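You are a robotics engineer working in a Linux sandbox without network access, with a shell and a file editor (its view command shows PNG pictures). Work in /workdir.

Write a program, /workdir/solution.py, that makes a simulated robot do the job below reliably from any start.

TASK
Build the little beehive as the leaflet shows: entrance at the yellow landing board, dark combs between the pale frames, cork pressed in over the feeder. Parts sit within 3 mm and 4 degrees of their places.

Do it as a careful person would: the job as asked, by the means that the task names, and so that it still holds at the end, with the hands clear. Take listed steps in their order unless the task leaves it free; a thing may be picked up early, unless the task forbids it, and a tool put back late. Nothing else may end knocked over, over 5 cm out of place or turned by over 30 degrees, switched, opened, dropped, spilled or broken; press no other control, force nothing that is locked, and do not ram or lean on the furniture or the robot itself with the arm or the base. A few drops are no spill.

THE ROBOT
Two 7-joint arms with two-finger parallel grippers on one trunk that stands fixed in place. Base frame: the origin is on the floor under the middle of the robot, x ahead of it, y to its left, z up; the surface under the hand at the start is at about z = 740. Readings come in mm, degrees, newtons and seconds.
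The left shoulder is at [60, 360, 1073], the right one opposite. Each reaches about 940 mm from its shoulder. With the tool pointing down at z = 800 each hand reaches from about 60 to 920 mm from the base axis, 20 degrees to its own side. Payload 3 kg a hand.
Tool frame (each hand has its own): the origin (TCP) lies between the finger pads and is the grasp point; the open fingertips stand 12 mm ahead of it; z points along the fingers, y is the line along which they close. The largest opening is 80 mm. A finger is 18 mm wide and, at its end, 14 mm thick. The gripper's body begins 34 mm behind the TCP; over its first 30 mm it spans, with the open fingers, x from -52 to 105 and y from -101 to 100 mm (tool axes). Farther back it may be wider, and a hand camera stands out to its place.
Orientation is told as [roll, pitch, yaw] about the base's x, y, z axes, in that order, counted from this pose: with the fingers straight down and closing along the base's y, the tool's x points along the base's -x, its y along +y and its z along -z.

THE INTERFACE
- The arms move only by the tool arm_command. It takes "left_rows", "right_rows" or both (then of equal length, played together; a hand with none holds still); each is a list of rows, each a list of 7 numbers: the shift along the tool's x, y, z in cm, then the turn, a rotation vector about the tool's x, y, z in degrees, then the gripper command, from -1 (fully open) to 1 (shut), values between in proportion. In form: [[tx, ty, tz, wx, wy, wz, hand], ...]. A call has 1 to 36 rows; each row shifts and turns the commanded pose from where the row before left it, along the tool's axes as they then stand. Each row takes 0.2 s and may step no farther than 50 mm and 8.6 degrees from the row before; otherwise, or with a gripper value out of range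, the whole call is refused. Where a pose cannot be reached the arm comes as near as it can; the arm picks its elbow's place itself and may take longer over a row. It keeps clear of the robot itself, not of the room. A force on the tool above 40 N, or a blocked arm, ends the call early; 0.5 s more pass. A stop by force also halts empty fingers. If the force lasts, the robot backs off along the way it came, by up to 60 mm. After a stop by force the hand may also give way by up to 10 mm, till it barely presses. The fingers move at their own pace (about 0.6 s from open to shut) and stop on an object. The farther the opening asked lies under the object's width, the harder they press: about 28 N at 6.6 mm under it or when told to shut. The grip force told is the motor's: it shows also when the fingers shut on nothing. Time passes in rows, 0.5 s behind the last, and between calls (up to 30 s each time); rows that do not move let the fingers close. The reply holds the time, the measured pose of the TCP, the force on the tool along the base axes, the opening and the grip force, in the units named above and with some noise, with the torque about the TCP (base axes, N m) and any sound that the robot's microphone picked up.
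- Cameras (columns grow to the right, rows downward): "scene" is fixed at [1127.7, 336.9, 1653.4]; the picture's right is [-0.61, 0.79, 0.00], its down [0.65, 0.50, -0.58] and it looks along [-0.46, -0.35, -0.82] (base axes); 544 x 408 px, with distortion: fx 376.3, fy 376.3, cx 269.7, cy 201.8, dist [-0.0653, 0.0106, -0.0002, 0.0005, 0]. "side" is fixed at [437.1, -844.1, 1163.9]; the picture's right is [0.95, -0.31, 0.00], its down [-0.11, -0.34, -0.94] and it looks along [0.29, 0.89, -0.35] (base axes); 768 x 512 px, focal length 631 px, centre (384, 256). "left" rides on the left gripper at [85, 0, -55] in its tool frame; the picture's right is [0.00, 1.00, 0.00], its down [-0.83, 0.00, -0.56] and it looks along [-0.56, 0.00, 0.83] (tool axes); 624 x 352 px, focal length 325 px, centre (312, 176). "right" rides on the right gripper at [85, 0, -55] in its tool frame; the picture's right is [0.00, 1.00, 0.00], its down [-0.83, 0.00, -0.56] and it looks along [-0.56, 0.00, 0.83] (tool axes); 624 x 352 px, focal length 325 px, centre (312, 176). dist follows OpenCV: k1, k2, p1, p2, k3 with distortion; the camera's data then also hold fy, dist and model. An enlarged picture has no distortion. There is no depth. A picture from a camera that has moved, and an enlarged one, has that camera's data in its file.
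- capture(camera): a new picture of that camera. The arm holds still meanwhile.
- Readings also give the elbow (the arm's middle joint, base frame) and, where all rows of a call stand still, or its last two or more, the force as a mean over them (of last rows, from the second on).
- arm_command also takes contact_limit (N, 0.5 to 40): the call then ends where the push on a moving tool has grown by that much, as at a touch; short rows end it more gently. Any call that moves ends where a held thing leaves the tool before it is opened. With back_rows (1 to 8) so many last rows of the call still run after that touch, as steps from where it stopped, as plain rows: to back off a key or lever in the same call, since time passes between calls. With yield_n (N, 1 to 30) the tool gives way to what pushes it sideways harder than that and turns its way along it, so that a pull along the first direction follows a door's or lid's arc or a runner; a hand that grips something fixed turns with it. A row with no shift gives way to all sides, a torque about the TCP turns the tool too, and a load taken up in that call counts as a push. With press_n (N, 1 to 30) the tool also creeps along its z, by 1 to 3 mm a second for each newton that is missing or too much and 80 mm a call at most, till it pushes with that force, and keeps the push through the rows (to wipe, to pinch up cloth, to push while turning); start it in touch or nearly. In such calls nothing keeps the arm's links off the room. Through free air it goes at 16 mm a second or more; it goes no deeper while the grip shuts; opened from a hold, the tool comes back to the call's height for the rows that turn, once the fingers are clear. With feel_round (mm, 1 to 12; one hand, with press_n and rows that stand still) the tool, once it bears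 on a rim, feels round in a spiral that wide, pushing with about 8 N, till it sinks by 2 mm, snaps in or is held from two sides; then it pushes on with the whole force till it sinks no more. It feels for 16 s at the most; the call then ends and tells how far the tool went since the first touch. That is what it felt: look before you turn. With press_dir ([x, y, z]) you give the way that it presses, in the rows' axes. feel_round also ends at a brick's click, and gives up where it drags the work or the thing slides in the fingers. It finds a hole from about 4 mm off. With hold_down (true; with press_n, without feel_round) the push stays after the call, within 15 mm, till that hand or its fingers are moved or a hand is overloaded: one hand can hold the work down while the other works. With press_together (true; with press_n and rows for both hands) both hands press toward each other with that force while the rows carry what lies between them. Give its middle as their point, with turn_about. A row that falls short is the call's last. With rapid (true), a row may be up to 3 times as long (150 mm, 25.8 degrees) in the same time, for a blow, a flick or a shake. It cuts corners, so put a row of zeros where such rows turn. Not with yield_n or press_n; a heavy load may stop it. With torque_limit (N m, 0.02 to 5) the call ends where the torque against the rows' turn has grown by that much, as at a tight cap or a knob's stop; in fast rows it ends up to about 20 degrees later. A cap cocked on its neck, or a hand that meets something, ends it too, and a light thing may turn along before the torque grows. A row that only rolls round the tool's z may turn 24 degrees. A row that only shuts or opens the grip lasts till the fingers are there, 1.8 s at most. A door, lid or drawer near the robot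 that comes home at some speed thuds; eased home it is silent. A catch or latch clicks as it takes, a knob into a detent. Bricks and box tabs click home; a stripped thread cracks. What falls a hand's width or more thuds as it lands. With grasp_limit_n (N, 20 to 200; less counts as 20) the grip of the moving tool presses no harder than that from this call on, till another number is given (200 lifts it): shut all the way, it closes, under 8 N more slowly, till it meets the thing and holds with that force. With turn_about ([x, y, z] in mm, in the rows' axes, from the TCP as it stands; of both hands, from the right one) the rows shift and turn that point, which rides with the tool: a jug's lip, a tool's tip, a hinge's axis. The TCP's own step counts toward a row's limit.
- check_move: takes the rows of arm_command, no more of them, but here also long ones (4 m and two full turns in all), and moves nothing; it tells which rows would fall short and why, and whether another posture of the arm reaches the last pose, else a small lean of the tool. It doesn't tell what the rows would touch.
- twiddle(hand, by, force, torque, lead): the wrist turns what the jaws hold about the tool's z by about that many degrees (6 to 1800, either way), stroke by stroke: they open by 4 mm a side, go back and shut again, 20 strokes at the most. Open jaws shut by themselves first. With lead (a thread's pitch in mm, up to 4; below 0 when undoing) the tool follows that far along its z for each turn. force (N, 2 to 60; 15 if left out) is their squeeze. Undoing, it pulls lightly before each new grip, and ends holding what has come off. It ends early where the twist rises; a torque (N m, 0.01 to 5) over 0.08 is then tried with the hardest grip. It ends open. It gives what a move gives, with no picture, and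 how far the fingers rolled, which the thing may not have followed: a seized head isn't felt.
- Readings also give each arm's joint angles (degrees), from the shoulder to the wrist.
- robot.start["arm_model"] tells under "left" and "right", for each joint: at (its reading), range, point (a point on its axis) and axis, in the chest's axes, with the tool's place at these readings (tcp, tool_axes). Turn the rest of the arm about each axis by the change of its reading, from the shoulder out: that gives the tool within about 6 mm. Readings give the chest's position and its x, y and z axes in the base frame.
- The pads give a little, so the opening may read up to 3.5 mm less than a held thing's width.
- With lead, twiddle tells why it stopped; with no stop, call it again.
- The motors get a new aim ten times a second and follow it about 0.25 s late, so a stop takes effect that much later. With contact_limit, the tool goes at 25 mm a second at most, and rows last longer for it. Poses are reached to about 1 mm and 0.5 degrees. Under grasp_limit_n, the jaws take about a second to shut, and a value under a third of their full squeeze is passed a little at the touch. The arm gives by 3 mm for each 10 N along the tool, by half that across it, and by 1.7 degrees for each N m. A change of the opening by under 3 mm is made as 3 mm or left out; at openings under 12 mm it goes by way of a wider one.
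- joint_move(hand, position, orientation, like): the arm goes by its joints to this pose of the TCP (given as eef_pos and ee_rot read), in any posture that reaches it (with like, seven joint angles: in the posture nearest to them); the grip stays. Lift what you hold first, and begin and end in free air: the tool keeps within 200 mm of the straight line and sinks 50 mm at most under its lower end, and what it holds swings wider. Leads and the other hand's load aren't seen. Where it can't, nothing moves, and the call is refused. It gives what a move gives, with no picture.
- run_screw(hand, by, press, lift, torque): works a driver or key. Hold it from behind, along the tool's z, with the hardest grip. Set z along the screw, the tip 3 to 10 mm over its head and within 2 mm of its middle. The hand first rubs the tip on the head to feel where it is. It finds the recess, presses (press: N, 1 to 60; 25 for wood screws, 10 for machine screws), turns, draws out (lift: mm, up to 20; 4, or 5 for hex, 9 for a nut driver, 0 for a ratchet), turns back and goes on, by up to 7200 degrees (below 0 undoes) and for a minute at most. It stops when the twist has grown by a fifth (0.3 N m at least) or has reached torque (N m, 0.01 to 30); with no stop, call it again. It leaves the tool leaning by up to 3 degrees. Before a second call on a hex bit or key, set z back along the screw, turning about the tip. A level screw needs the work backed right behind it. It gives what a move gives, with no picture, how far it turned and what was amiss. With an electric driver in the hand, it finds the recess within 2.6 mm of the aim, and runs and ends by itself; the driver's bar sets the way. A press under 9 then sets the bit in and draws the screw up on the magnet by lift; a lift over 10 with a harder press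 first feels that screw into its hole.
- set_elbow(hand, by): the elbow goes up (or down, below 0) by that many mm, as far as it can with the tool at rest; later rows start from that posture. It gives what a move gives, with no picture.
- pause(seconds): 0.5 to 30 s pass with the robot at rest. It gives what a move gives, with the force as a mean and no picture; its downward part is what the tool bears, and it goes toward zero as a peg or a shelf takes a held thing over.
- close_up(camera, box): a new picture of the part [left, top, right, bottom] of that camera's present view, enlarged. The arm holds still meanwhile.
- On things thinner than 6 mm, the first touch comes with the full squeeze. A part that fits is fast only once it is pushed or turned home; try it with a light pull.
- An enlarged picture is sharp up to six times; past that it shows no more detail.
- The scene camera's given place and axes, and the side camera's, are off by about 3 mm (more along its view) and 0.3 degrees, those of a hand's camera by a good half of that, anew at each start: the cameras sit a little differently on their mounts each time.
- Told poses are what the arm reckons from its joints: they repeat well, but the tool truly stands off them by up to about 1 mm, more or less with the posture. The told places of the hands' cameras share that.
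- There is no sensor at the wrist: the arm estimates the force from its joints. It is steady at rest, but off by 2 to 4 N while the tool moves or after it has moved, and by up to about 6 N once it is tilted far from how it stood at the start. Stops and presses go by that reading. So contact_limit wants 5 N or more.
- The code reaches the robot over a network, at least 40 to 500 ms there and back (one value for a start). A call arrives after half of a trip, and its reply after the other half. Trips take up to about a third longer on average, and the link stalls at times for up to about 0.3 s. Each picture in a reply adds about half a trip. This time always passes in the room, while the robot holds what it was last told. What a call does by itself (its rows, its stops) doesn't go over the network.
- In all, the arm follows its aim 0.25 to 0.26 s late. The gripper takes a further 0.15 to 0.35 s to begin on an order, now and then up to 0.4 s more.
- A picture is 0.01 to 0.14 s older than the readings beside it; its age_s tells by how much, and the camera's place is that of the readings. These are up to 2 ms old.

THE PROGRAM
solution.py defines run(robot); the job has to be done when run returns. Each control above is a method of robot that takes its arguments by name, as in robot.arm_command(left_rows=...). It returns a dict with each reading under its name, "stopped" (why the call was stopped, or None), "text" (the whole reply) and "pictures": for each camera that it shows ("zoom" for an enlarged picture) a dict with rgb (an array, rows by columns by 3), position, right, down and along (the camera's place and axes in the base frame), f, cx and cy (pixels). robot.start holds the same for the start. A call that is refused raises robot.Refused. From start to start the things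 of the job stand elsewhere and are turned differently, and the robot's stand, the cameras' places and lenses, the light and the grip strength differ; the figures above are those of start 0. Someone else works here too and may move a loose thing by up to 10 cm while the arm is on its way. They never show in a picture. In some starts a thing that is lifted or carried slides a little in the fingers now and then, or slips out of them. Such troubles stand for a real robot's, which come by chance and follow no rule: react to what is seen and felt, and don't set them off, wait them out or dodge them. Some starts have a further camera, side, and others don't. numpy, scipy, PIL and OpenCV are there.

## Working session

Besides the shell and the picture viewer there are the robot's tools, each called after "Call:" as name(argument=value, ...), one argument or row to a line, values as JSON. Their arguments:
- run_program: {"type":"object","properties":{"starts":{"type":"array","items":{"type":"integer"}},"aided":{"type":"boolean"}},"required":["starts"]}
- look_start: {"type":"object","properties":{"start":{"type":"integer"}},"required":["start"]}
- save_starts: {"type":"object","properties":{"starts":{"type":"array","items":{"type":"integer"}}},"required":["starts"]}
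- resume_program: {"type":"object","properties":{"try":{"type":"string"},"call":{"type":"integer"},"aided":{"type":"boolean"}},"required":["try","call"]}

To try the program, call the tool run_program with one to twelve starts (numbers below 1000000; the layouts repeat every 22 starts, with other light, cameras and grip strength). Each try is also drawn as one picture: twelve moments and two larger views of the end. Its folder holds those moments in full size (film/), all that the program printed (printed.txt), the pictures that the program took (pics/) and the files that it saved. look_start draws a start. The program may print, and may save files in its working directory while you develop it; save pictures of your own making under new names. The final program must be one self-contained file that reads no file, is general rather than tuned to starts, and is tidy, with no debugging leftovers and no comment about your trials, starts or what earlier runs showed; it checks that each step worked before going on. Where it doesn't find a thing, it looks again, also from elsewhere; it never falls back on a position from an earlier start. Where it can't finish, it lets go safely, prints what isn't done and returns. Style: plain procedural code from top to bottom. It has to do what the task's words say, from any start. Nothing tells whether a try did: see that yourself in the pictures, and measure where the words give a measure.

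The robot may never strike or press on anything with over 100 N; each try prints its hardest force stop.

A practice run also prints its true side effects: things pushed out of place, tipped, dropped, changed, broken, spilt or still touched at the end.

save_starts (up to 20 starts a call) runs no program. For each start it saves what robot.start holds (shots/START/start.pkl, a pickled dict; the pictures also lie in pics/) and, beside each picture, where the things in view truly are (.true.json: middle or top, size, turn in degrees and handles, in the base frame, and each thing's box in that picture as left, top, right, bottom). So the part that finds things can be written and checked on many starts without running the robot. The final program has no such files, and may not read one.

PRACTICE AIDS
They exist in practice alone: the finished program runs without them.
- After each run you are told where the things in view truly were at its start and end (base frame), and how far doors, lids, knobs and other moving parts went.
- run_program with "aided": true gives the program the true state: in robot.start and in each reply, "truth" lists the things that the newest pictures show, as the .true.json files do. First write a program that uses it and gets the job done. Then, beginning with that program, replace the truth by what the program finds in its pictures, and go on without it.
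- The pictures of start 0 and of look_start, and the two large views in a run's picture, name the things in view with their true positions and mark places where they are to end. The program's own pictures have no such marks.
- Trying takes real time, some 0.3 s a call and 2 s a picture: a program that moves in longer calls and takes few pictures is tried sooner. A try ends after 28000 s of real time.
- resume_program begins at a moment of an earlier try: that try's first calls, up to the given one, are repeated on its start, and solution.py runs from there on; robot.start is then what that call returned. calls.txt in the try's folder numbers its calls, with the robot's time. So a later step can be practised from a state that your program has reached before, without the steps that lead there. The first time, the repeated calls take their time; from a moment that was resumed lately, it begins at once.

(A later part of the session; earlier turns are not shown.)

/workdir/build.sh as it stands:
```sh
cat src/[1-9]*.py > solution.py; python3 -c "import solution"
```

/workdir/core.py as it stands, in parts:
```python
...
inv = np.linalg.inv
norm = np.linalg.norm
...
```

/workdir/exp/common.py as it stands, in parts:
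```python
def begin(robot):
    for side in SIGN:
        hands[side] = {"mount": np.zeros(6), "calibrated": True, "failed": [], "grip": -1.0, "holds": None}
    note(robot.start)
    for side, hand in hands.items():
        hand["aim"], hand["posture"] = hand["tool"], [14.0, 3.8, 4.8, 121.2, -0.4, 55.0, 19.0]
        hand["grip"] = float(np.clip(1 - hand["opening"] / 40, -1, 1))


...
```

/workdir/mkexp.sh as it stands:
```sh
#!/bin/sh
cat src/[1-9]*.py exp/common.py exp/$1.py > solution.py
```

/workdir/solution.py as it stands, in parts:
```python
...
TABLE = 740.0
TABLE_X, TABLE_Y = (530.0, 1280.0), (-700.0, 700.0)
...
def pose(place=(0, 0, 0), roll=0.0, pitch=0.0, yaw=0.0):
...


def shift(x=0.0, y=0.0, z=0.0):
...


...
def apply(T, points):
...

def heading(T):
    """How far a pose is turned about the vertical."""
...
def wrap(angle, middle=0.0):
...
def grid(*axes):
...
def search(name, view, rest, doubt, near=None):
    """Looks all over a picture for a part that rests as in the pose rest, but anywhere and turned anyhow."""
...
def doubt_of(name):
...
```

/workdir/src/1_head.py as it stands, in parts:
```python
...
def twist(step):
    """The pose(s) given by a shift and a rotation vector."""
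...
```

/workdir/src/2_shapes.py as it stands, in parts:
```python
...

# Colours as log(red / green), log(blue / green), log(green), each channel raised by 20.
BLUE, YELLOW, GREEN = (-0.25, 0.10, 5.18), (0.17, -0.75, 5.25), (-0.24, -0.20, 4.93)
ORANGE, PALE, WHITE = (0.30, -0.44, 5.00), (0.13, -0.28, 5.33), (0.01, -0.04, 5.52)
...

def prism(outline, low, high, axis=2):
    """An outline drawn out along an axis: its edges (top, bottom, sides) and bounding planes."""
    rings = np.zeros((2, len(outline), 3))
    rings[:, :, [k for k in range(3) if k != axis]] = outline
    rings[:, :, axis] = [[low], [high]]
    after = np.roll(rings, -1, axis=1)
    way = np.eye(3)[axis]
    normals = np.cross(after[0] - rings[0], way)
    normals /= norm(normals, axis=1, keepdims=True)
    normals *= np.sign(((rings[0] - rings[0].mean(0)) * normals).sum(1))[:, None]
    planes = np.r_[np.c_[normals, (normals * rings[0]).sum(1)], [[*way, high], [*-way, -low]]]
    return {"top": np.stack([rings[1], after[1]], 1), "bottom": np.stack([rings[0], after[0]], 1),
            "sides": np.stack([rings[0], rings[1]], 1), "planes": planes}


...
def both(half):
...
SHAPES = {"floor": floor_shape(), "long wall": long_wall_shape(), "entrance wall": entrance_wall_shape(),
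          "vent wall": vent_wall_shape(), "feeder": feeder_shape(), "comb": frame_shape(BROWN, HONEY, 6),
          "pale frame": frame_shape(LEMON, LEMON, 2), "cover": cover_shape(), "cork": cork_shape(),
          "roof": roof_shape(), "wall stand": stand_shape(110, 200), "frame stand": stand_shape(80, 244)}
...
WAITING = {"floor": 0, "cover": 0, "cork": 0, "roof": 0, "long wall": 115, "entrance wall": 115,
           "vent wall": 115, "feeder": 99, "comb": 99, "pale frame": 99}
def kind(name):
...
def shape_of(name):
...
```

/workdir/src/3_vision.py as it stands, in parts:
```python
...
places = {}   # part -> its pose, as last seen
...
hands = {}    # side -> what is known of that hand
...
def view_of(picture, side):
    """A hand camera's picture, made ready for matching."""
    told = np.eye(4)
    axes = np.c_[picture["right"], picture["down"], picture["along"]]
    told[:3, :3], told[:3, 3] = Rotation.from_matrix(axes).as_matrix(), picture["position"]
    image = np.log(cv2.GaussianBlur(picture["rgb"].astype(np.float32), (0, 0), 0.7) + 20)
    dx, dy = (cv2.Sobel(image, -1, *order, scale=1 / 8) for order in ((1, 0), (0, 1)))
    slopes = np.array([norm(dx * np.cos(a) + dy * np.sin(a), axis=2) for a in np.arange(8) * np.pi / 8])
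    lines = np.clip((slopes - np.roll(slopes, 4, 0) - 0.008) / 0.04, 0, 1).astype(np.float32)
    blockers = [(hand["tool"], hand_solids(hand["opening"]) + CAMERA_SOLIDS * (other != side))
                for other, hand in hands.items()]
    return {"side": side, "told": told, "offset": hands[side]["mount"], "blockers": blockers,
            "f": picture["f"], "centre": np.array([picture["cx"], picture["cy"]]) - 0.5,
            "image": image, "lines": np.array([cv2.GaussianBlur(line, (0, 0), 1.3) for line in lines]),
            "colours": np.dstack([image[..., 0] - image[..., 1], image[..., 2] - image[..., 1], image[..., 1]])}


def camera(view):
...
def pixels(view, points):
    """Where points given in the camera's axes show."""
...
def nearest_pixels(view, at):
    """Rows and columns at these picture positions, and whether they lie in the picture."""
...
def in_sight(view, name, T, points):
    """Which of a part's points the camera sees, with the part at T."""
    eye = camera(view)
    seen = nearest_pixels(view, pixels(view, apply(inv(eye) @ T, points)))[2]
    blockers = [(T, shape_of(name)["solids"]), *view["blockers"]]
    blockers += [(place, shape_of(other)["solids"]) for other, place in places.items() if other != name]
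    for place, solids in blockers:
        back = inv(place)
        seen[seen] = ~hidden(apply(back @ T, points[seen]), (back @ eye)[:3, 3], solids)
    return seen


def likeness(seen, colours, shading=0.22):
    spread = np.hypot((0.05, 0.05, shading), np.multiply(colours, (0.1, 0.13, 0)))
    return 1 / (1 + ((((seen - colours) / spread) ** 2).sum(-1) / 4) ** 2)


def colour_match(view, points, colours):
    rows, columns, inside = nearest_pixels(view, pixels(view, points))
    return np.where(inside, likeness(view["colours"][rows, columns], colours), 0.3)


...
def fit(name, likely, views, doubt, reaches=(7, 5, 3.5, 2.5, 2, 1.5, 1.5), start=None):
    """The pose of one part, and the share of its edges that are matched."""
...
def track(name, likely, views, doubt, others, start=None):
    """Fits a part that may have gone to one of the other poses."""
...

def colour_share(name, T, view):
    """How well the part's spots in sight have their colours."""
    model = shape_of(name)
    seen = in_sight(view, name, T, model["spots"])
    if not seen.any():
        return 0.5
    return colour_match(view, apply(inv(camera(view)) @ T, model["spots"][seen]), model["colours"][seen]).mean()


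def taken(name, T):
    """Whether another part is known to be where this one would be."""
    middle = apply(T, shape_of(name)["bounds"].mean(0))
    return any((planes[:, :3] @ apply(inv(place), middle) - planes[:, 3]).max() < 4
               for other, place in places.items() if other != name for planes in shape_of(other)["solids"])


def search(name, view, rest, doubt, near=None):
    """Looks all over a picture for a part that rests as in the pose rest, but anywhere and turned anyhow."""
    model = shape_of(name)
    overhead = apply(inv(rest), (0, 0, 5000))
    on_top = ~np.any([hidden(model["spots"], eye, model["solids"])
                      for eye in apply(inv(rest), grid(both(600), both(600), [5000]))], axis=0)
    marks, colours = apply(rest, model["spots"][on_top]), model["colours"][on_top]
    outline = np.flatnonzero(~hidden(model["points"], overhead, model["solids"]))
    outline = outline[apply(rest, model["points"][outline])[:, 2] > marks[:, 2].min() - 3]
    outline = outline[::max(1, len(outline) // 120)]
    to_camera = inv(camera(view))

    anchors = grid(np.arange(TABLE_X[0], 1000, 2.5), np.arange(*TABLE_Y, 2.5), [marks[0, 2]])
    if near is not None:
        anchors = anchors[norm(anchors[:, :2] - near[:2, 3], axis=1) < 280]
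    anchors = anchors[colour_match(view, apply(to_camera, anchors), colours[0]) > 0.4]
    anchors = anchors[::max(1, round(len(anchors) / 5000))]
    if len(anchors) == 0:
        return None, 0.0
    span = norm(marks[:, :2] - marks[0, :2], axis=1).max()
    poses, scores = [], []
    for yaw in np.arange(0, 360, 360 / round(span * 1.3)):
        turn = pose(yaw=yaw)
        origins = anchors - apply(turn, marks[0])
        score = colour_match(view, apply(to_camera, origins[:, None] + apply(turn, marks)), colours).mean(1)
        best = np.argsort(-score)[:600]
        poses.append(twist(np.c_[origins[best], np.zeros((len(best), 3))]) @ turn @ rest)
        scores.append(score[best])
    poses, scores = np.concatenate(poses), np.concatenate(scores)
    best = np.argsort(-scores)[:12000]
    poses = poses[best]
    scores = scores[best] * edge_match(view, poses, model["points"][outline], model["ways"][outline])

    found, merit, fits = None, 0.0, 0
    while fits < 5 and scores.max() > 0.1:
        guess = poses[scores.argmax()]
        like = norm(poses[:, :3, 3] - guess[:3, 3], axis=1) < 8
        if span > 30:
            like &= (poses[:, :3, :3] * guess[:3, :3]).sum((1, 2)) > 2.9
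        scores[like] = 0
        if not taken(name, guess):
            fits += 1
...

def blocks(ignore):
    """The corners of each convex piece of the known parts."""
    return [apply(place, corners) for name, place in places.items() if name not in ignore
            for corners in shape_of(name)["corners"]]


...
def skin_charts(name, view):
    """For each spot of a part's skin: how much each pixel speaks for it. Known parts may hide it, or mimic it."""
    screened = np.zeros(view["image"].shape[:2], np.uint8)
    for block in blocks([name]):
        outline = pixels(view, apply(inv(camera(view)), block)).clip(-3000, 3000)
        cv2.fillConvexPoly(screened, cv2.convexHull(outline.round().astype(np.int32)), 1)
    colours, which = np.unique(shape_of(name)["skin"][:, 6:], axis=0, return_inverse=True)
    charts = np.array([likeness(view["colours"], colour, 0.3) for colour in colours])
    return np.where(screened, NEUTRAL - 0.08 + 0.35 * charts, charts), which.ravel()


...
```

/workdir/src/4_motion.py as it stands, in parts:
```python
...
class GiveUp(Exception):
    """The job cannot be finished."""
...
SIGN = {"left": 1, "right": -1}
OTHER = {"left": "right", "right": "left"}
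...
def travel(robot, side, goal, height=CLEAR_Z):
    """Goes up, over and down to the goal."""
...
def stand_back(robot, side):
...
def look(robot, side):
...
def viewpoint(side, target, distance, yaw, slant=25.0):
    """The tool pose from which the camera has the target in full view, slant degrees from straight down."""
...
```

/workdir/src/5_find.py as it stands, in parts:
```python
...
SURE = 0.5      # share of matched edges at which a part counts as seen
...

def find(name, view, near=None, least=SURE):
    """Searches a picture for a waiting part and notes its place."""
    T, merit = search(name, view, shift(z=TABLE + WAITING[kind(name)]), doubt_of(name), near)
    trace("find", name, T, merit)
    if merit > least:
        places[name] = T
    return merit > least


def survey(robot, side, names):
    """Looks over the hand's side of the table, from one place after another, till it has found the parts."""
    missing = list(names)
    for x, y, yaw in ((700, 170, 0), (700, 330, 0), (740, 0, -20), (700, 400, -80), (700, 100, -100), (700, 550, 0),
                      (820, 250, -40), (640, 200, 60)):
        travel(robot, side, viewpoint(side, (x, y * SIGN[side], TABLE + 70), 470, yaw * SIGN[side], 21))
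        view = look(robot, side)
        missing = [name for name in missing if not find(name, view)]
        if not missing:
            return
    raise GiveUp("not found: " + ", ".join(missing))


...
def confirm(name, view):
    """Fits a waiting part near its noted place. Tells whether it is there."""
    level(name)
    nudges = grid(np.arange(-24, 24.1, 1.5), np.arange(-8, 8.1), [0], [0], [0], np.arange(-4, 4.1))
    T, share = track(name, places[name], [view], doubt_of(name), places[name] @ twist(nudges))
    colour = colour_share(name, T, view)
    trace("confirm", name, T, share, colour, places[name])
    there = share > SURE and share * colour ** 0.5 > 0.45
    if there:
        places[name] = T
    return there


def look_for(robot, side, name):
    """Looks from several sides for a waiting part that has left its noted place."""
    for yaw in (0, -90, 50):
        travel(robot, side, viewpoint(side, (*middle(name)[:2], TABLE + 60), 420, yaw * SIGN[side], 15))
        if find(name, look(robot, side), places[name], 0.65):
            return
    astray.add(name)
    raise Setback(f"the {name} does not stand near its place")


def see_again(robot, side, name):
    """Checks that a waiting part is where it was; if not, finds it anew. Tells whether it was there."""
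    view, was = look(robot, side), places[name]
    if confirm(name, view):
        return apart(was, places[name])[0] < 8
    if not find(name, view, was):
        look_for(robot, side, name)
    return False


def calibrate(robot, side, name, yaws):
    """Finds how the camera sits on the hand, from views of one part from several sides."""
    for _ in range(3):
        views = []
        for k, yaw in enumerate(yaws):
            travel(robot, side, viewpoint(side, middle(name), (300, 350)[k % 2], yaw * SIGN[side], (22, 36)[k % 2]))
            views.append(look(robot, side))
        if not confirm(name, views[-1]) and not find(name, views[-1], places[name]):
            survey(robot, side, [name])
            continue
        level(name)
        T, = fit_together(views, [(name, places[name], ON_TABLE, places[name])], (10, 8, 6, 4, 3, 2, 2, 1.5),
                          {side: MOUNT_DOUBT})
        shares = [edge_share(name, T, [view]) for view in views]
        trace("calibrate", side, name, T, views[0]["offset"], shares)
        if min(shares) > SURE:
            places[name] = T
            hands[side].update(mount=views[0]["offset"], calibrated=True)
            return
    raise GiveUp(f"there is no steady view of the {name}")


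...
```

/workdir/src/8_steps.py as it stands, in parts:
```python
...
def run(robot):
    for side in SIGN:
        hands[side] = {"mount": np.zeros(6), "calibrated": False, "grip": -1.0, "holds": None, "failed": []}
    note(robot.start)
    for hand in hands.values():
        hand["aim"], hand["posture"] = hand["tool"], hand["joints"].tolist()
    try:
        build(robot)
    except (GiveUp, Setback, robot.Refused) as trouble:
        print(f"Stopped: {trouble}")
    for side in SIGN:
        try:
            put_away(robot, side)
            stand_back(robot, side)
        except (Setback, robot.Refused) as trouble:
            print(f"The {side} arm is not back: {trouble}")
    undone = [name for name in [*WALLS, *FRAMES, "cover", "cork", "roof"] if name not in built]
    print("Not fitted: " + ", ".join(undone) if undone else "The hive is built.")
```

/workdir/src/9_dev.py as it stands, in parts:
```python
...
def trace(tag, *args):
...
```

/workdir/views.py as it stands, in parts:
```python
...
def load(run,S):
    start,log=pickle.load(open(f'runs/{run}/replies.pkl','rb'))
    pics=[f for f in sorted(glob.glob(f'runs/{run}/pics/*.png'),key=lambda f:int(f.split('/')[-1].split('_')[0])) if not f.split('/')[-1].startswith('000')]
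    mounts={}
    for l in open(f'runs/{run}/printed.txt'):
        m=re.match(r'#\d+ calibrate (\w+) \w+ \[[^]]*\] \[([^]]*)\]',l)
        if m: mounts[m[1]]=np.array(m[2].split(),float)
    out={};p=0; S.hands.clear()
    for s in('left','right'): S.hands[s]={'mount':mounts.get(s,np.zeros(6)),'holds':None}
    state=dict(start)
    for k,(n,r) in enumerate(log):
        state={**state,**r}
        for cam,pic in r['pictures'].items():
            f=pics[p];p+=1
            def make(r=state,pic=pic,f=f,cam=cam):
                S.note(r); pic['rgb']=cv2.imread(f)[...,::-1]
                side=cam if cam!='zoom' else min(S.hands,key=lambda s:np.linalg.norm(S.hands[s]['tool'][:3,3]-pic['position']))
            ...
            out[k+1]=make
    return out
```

```bash
cd /workdir && cp -r src src_ctx6 && python3 - <<'E'
import re
p='src/3_vision.py'; s=open(p).read()
s=s.replace('''    return {"side": side, "told": told, "offset": hands[side]["mount"], "blockers": blockers,
            "f": picture["f"], "centre": np.array([picture["cx"], picture["cy"]]) - 0.5,
            "image": image, "lines": np.array([cv2.GaussianBlur(line, (0, 0), 1.3) for line in lines]),
            "colours": np.dstack([image[..., 0] - image[..., 1], image[..., 2] - image[..., 1], image[..., 1]])}
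''','''    view = {"side": side, "told": told, "offset": hands[side]["mount"], "blockers": blockers,
            "f": picture["f"], "centre": np.array([picture["cx"], picture["cy"]]) - 0.5,
            "image": image, "lines": np.array([cv2.GaussianBlur(line, (0, 0), 1.3) for line in lines])}
    return {**view, "tints": tint(image), "gain": camera_gain(view)}


def tint(logs):
    """From the logarithms of red, green and blue: two hues and the brightness."""
    return logs[..., [0, 2, 1]] - logs[..., 1:2] * np.float32([1, 1, 0])


def camera_gain(view):
    """By how much the camera raises red, green and blue, judged by the bare table when it was last well in sight."""
    points = grid(np.arange(TABLE_X[0] + 45, 1000, 15), np.arange(TABLE_Y[0] + 45, TABLE_Y[1] - 45, 15), [TABLE])
    points = points[in_sight(view, None, np.eye(4), points)]
    rows, columns, _ = nearest_pixels(view, pixels(view, apply(inv(camera(view)), points)))
    gains = (np.exp(view["image"][rows, columns]) - 20) / WOOD
    gains = gains[gains.max(1) < 1.22 * gains.min(1)]
    if len(gains) > 150:
        hands[view["side"]]["gain"] = np.median(gains, axis=0)
    return hands[view["side"]]["gain"]
''')
s=s.replace('''    blockers = [(T, shape_of(name)["solids"]), *view["blockers"]]
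    blockers += [(place, shape_of(other)["solids"]) for other, place in places.items() if other != name]
    for place, solids in blockers:
''','''    parts = [(place, shape_of(other)["solids"]) for other, place in {**places, name: T}.items() if other]
    for place, solids in parts + view["blockers"]:
''')
s=s.replace('''def likeness(seen, colours, shading=0.22):
    spread = np.hypot((0.05, 0.05, shading), np.multiply(colours, (0.1, 0.13, 0)))
    return 1 / (1 + ((((seen - colours) / spread) ** 2).sum(-1) / 4) ** 2)
''','''def likeness(view, seen, colours, shading=0.22):
    """How well tints of a picture agree with the colours, as this camera shows them."""
    wanted = tint(np.log(np.minimum(255, colours * view["gain"]) + 20))
    spread = np.hypot((0.05, 0.05, shading), tint(np.log(colours + 20)) * (0.1, 0.13, 0))
    return 1 / (1 + ((((seen - wanted) / spread) ** 2).sum(-1) / 4) ** 2)
''')
s=s.replace('likeness(view["colours"][rows, columns], colours)','likeness(view, view["tints"][rows, columns], colours)')
s=s.replace('likeness(view["colours"], colour, 0.3)','likeness(view, view["tints"], colour, 0.3)')
open(p,'w').write(s)
p='src/2_shapes.py'; s=open(p).read()
import numpy as np
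a=s.index('# Colours as log'); b=s.index('def prism')
ns={}; exec(s[a:b],ns)
rgb={k:tuple(int(round(x)) for x in np.exp([v[2]+v[0],v[2],v[2]+v[1]])-20) for k,v in ns.items() if k.isupper()}
print(rgb)
s=s[:a]+"WOOD = (125, 105, 82)       # the table's red, green and blue; the parts' colours are given for the same light\n"+''.join(f'{k} = {v}\n' for k,v in rgb.items())+'\n\n'+s[b:]
open(p,'w').write(s)
p='src/8_steps.py'; s=open(p).read()
s=s.replace('{"mount": np.zeros(6), "calibrated": False,','{"mount": np.zeros(6), "gain": np.ones(3), "calibrated": False,')
open(p,'w').write(s)
for p in('exp/common.py','views.py'):
    s=open(p).read(); s=s.replace('{"mount": np.zeros(6), "cal','{"mount": np.zeros(6), "gain": np.ones(3), "cal').replace("'holds':None}","'holds':None,'gain':np.ones(3)}"); open(p,'w').write(s)
E
sh build.sh
cat > truthlib.py <<'E'
import json,glob,numpy as np,solution as S
TN={'hive floor':'floor','inner cover':'cover','hive roof':'roof','comb frame':'comb','foundation frame':'pale frame','frame feeder':'feeder'}
def things(start):
    out={}
    for f in glob.glob(f'shots/{start%22}/pics/*.true.json'):
        for t in json.load(open(f))['things']: out[(t['name'],*t['centre'])]=t
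    return list(out.values())
def true_places(start):
    P={};cnt={}
    for t in things(start):
        k=TN.get(t['name'],t['name'])
        if k=='slotted stand': k='wall stand' if t['size'][0]>100 else 'frame stand'
        if k not in S.SHAPES: continue
        T=S.pose(t['centre'],yaw=t['yaw'])@S.shift(*-S.SHAPES[k]['bounds'].mean(0))
        T[2,3]=740+S.WAITING.get(k,0)
        if k in('long wall','comb','pale frame'): cnt[k]=cnt.get(k,0)+1; k=f'{k} {cnt[k]}'
        P[k]=T
    return P
E
cat > cols4.py <<'E'
import sys,pickle,glob,collections,numpy as np,cv2
import solution as S, views, truthlib as TL
np.set_printoptions(suppress=True,precision=2,linewidth=200)
D=collections.defaultdict(list); G=[]
names={v:k for k,v in vars(S).items() if k.isupper() and isinstance(v,tuple) and len(v)==3}
for run in sorted(glob.glob('runs/01[89]_*')+glob.glob('runs/025_*')):
    run=run.split('/')[1]; st=int(run.split('start')[1])
    V=views.load(run,S); ks=[k for k in sorted(V) if k<15]
    for k in ks:
        S.places.clear(); S.places.update(TL.true_places(st))
        v=V[k](); G.append(v['gain'])
        for n in list(S.places):
            if 'stand' in n: continue
            T,sh=S.fit(n,S.places[n],[v],S.doubt_of(n))
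            if sh<.6: continue
            m=S.shape_of(n); seen=S.in_sight(v,n,T,m['spots'])
            r,c,_=S.nearest_pixels(v,S.pixels(v,S.apply(S.inv(S.camera(v))@T,m['spots'][seen])))
            for px,col in zip(np.exp(v['image'][r,c])-20,m['colours'][seen]):
                if px.max()<250: D[(S.kind(n),names[tuple(col)])].append(np.r_[px/v['gain'],px])
print(np.percentile(G,[2,15,50,85,98],axis=0))
for k,a in sorted(D.items()):
    a=np.array(a); t=S.tint(np.log(a[:,:3]+20)); u=S.tint(np.log(a[:,3:]+20))
    sp=lambda t:np.diff(np.percentile(t,[16,84],axis=0),axis=0)[0]/2
    print(k,len(a),getattr(S,k[1]),np.median(a[:,:3],0).round(),'spread norm',sp(t).round(3),'raw',sp(u).round(3))
E
python3 cols4.py 2>&1 | tail -30
```

```text
{'BLUE': (118, 158, 176), 'YELLOW': (206, 171, 70), 'GREEN': (89, 118, 93), 'ORANGE': (180, 128, 76), 'PALE': (215, 186, 136), 'WHITE': (232, 230, 220), 'TAN': (171, 147, 104), 'CORK': (189, 146, 96), 'BROWN': (114, 74, 49), 'LEMON': (232, 201, 90), 'SHADED_BLUE': (83, 114, 128), 'MUSTARD': (180, 147, 52), 'CREAM': (199, 189, 171), 'HONEY': (91, 50, 14), 'GREY': (70, 70, 67)}
[[0.72 0.72 0.69]
 [0.87 0.87 0.88]
 [0.96 0.96 0.97]
 [1.07 1.07 1.1 ]
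 [1.53 1.54 1.57]]
('comb', 'BROWN') 611 (114, 74, 49) [125.  83.  57.] spread norm [0.04 0.02 0.07] raw [0.04 0.03 0.09]
('comb', 'PALE') 646 (215, 186, 136) [233. 204. 146.] spread norm [0.02 0.02 0.04] raw [0.02 0.03 0.06]
('cork', 'CORK') 623 (189, 146, 96) [191. 149.  96.] spread norm [0.01 0.02 0.05] raw [0.02 0.02 0.1 ]
('cover', 'BROWN') 125 (114, 74, 49) [122.  82.  58.] spread norm [0.05 0.06 0.12] raw [0.05 0.06 0.13]
('cover', 'PALE') 1084 (215, 186, 136) [220. 188. 137.] spread norm [0.01 0.01 0.04] raw [0.02 0.02 0.08]
('entrance wall', 'YELLOW') 217 (206, 171, 70) [221. 186.  73.] spread norm [0.01 0.03 0.04] raw [0.02 0.03 0.08]
('feeder', 'WHITE') 166 (232, 230, 220) [244. 241. 230.] spread norm [0.01 0.01 0.03] raw [0.02 0.02 0.06]
('floor', 'ORANGE') 867 (180, 128, 76) [181. 130.  75.] spread norm [0.01 0.02 0.09] raw [0.02 0.02 0.12]
('floor', 'YELLOW') 206 (206, 171, 70) [193. 157.  54.] spread norm [0.01 0.03 0.05] raw [0.02 0.03 0.08]
('long wall', 'BLUE') 524 (118, 158, 176) [113. 152. 168.] spread norm [0.01 0.01 0.04] raw [0.02 0.02 0.08]
('long wall', 'TAN') 301 (171, 147, 104) [168. 148. 107.] spread norm [0.01 0.02 0.07] raw [0.02 0.02 0.1 ]
('pale frame', 'LEMON') 288 (232, 201, 90) [238. 210.  97.] spread norm [0.01 0.09 0.03] raw [0.02 0.09 0.06]
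('pale frame', 'PALE') 345 (215, 186, 136) [228. 200. 144.] spread norm [0.01 0.02 0.04] raw [0.02 0.03 0.07]
('roof', 'GREEN') 463 (89, 118, 93) [ 94. 118.  93.] spread norm [0.02 0.03 0.12] raw [0.03 0.04 0.13]
('roof', 'ORANGE') 193 (180, 128, 76) [187. 136.  80.] spread norm [0.01 0.02 0.04] raw [0.02 0.03 0.07]
('vent wall', 'BLUE') 199 (118, 158, 176) [116. 157. 175.] spread norm [0.01 0.01 0.04] raw [0.02 0.01 0.09]
```

```bash
cd /workdir && python3 - <<'E'
p='src/2_shapes.py'; s=open(p).read()
a=s.index('BLUE = '); b=s.index('def prism')
s=s[:a]+'''BLUE, YELLOW, GREEN, ORANGE = (114, 154, 170), (210, 174, 66), (94, 118, 93), (183, 132, 77)
PALE, WHITE, TAN, CORK = (225, 195, 141), (244, 241, 230), (168, 148, 107), (191, 149, 96)
BROWN, LEMON, SHADED_BLUE, MUSTARD = (123, 82, 57), (238, 210, 97), (83, 114, 128), (180, 147, 52)
CREAM, HONEY, GREY = (199, 189, 171), (91, 50, 14), (70, 70, 67)


'''+s[b:]
open(p,'w').write(s)
E
sh build.sh
cat > tsurvey.py <<'E'
import sys,pickle,glob,collections,numpy as np,cv2,time
import solution as S, views, truthlib as TL
S.trace=lambda *a:None
runs=sys.argv[1:] or [r.split('/')[1] for r in sorted(glob.glob('runs/01[89]_*')+glob.glob('runs/025_*'))]
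for run in runs:
    st=int(run.split('start')[1]); TP=TL.true_places(st)
    V=views.load(run,S); ks=[k for k in sorted(V) if k<12]
    for h in S.hands.values(): h['mount']=np.zeros(6)
    S.places.clear(); done=set(); line=''
    for k in ks:
        v=V[k]()
        if v['side'] in done: continue
        done.add(v['side'])
        for n in (["roof"]+S.FRAMES if v['side']=='right' else ["cover","floor"]+S.WALLS+["cork"]):
            T,m=S.search(n,v,S.shift(z=740+S.WAITING[S.kind(n)]),S.doubt_of(n))
            if m>.5: S.places[n]=T
            if T is None: line+=f' {n[:4]}:none'; continue
            d,a=min((np.linalg.norm((T-U)[:2,3]),abs(S.wrap(S.heading(T)-S.heading(U)))) for o,U in TP.items() if S.kind(o)==S.kind(n))
            if n=='cork': a=0
            if S.kind(n) not in('long wall','floor','cover'): a=min(a,180-a)
            line+=f' {n[:4]}:{m:.2f}'+(f'!!({d:.0f},{a:.0f})' if d>8 or a>3 else '')
    print(run[4:],line,flush=True)
E
python3 tsurvey.py 2>&1 | tail -30
```

```text
start47  roof:0.81 feed:0.59 comb:0.77 comb:0.76 pale:0.73 pale:0.60 cove:0.91 floo:0.70 long:0.78 long:0.74 entr:0.72 vent:0.73 cork:0.95
start51  roof:0.61 feed:0.30!!(386,1) comb:0.77 comb:0.75 pale:0.57 pale:0.57 cove:0.96 floo:0.73 long:0.64 long:0.69 entr:0.74 vent:0.77 cork:0.86
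start52  roof:0.84 feed:0.48 comb:0.75 comb:0.69 pale:0.72 pale:0.79 cove:0.94 floo:0.81 long:0.68 long:0.73 entr:0.80 vent:0.74 cork:1.00
start53  roof:0.84 feed:0.51 comb:0.85 comb:0.71 pale:0.74 pale:0.80 cove:0.94 floo:0.81 long:0.70 long:0.74 entr:0.70 vent:0.62 cork:0.97
start54  roof:0.79 feed:0.75 comb:0.91 comb:0.88 pale:0.79 pale:0.82 cove:0.85 floo:0.80 long:0.71 long:0.71 entr:0.69 vent:0.70 cork:1.00
start55  roof:0.81 feed:0.72 comb:0.77 comb:0.77 pale:0.78 pale:0.83 cove:0.60 floo:0.67 long:0.66 long:0.64 entr:0.73 vent:0.64 cork:0.83
start56  roof:0.82 feed:0.53!!(429,9) comb:0.76 comb:0.73 pale:0.78 pale:0.58 cove:0.83 floo:0.69 long:0.74 long:0.74 entr:0.72 vent:0.82 cork:1.00
start57  roof:0.86 feed:0.68 comb:0.77 comb:0.75 pale:0.74 pale:0.79 cove:0.94 floo:0.77 long:0.68 long:0.68 entr:0.69 vent:0.56 cork:0.38!!(96,0)
start58  roof:0.79 feed:0.68 comb:0.84 comb:0.62 pale:0.75 pale:0.63 cove:0.94 floo:0.80 long:0.72 long:0.72 entr:0.69 vent:0.67 cork:0.37!!(163,0)
start59  roof:0.83 feed:0.67 comb:0.74 comb:0.69 pale:0.80 pale:0.83 cove:0.95 floo:0.79 long:0.65 long:0.70!!(1,180) entr:0.71 vent:0.63 cork:0.90
start60  roof:0.83 feed:0.65 comb:0.77 comb:0.75 pale:0.67 pale:0.85 cove:0.93 floo:0.76 long:0.79 long:0.80 entr:0.84 vent:0.73 cork:0.44!!(117,0)
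start61  roof:0.82 feed:0.60 comb:0.80 comb:0.75 pale:0.66 pale:0.85 cove:0.96 floo:0.77 long:0.75 long:0.74 entr:0.81 vent:0.78 cork:0.78
start62  roof:0.66 feed:0.65 comb:0.76 comb:0.82 pale:0.72 pale:0.51 cove:0.95 floo:0.83 long:0.73 long:0.71 entr:0.76 vent:0.80 cork:0.96
start63  roof:0.86 feed:0.71 comb:0.91 comb:0.78 pale:0.79 pale:0.82 cove:0.95 floo:0.74 long:0.70 long:0.67 entr:0.84 vent:0.84 cork:1.00
start1000  roof:0.74 feed:0.71 comb:0.80 comb:0.78 pale:0.75 pale:0.85 cove:0.80 floo:0.57 long:0.65 long:0.65!!(2,180) entr:0.67 vent:0.66 cork:0.68
start1001  roof:0.80 feed:0.61 comb:0.75 comb:0.65 pale:0.75 pale:0.84 cove:0.95 floo:0.78 long:0.68 long:0.66 entr:0.68 vent:0.68 cork:0.74
start1002  roof:0.68 feed:0.67 comb:0.99 comb:0.70 pale:0.66 pale:0.53 cove:0.96 floo:0.78 long:0.71 long:0.71 entr:0.72 vent:0.59 cork:0.90
start1003  roof:0.84 feed:0.64 comb:0.78 comb:0.77 pale:0.77 pale:0.83 cove:0.96 floo:0.78 long:0.77 long:0.77 entr:0.60 vent:0.69 cork:0.97
start1004  roof:0.75 feed:0.66 comb:0.88 comb:0.67 pale:0.73 pale:0.61 cove:0.78 floo:0.76 long:0.66 long:0.64 entr:0.60 vent:0.52 cork:0.95
start1005  roof:0.74 feed:0.66 comb:0.74 comb:0.72 pale:0.85 pale:0.86 cove:0.95 floo:0.82 long:0.76 long:0.69 entr:0.80 vent:0.82 cork:0.81
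start1006  roof:0.78 feed:0.64 comb:0.87 comb:0.72 pale:0.68 pale:0.63 cove:0.98 floo:0.75 long:0.79 long:0.77 entr:0.70 vent:0.64 cork:0.76
start1007  roof:0.82 feed:0.63 comb:0.77 comb:0.75 pale:0.71 pale:0.70 cove:0.95 floo:0.76 long:0.75 long:0.75 entr:0.80 vent:0.71 cork:0.80
```

```bash
cd /workdir && python3 - <<'E'
p='src/3_vision.py'; s=open(p).read()
a=s.index('def colour_share'); b=s.index('def taken')
s=s[:a]+'''def colour_share(name, T, views):
    """How well the part's spots in sight have their colours."""
    model, matches = shape_of(name), [0.5]
    for view in views:
        seen = in_sight(view, name, T, model["spots"])
        matches += list(colour_match(view, apply(inv(camera(view)) @ T, model["spots"][seen]), model["colours"][seen]))
    return np.mean(matches[1:] or matches)


def either_way(name, T, views, doubt):
    """Fits a part near T, also turned right round. Gives the better pose and the match's merit."""
    options = []
    for guess in (T, T @ pose(yaw=180)):
        U, share = fit(name, guess, views, doubt, (4, 3, 2.5, 2, 1.5))
        options.append((U, share * colour_share(name, U, views) ** 0.6))
    return options[int(options[1][1] > options[0][1] + 0.03)]


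'''+s[b:]
s=s.replace('''def search(name, view, rest, doubt, near=None):
    """Looks all over a picture for a part that rests as in the pose rest, but anywhere and turned anyhow."""
    model = shape_of(name)
''','''def guesses_for(name, view, near):
    """The likeliest poses of a waiting part, anywhere in a picture and turned anyhow."""
    model, rest = shape_of(name), shift(z=TABLE + WAITING[kind(name)])
''')
s=s.replace('''    if len(anchors) == 0:
        return None, 0.0
''','''    if len(anchors) == 0:
        return []
''')
a=s.index('    found, merit, fits = None, 0.0, 0'); b=s.index('def blocks')
s=s[:a]+'''    guesses = []
    while len(guesses) < 5 and scores.max() > 0.1:
        guess = poses[scores.argmax()]
        like = norm(poses[:, :3, 3] - guess[:3, 3], axis=1) < 8
        if span > 30:
            like &= abs((poses[:, :3, 0] * guess[:3, 0]).sum(1)) > 0.95
        scores[like] = 0
        if not taken(name, guess):
            guesses.append(guess)
    return guesses


def search(name, views, doubt, near=None):
    """Looks all over some pictures for a waiting part. Gives its pose and the match's merit."""
    options = [either_way(name, fit(name, guess, views, doubt, (7, 5, 3.5))[0], views, doubt)
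               for view in views for guess in guesses_for(name, view, near)]
    return max((option for option in options if not taken(name, option[0])), key=lambda option: option[1], default=(None, 0))


'''+s[b:]
open(p,'w').write(s)

p='src/5_find.py'; s=open(p).read()
s=s.replace('''def find(name, view, near=None, least=SURE):
    """Searches a picture for a waiting part and notes its place."""
    T, merit = search(name, view, shift(z=TABLE + WAITING[kind(name)]), doubt_of(name), near)
''','''def find(name, views, near=None, least=SURE):
    """Searches pictures for a waiting part and notes its place."""
    T, merit = search(name, views, doubt_of(name), near)
''')
a=s.index('    missing = list(names)'); b=s.index('    raise GiveUp("not found')
s=s[:a]+'''    missing = list(names)
    for x, y, yaw in ((690, 190, 0), (720, 50, -20), (700, 350, -80), (700, 100, -100), (700, 480, 0), (820, 250, -40), (640, 200, 60)):
        views = []
        for aside in both(60):
            travel(robot, side, viewpoint(side, (x, (y + aside) * SIGN[side], TABLE + 70), 470, yaw * SIGN[side], 21))
            views.append(look(robot, side))
        missing = [name for name in missing if not find(name, views)]
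        if not missing:
            return
'''+s[b:]
a=s.index('    T, share = track(name, places[name], [view], doubt_of(name), places[name] @ twist(nudges))'); b=s.index('def look_for')
s=s[:a]+'''    T, _ = track(name, places[name], [view], doubt_of(name), places[name] @ twist(nudges))
    T, merit = either_way(name, T, [view], doubt_of(name))
    trace("confirm", name, T, merit, places[name])
    if merit > SURE:
        places[name] = T
    return merit > SURE


'''+s[b:]
s=s.replace('find(name, look(robot, side), places[name], 0.65)','find(name, [look(robot, side)], places[name], 0.65)')
s=s.replace('if not find(name, view, was):','if not find(name, [view], was):').replace('not find(name, views[-1], places[name])','not find(name, views, places[name])')
open(p,'w').write(s)
E
cat > exp/survey.py <<'E'
def _run(robot):
    begin(robot)
    for side in ("right", "left"):
        stand_back(robot, OTHER[side])
        for aside in both(60):
            travel(robot, side, viewpoint(side, (690, (190 + aside) * SIGN[side], TABLE + 70), 470, 0, 21))
            look(robot, side)
E
sh mkexp.sh survey; python3 -c "import solution"
```

```text
(no output)
```

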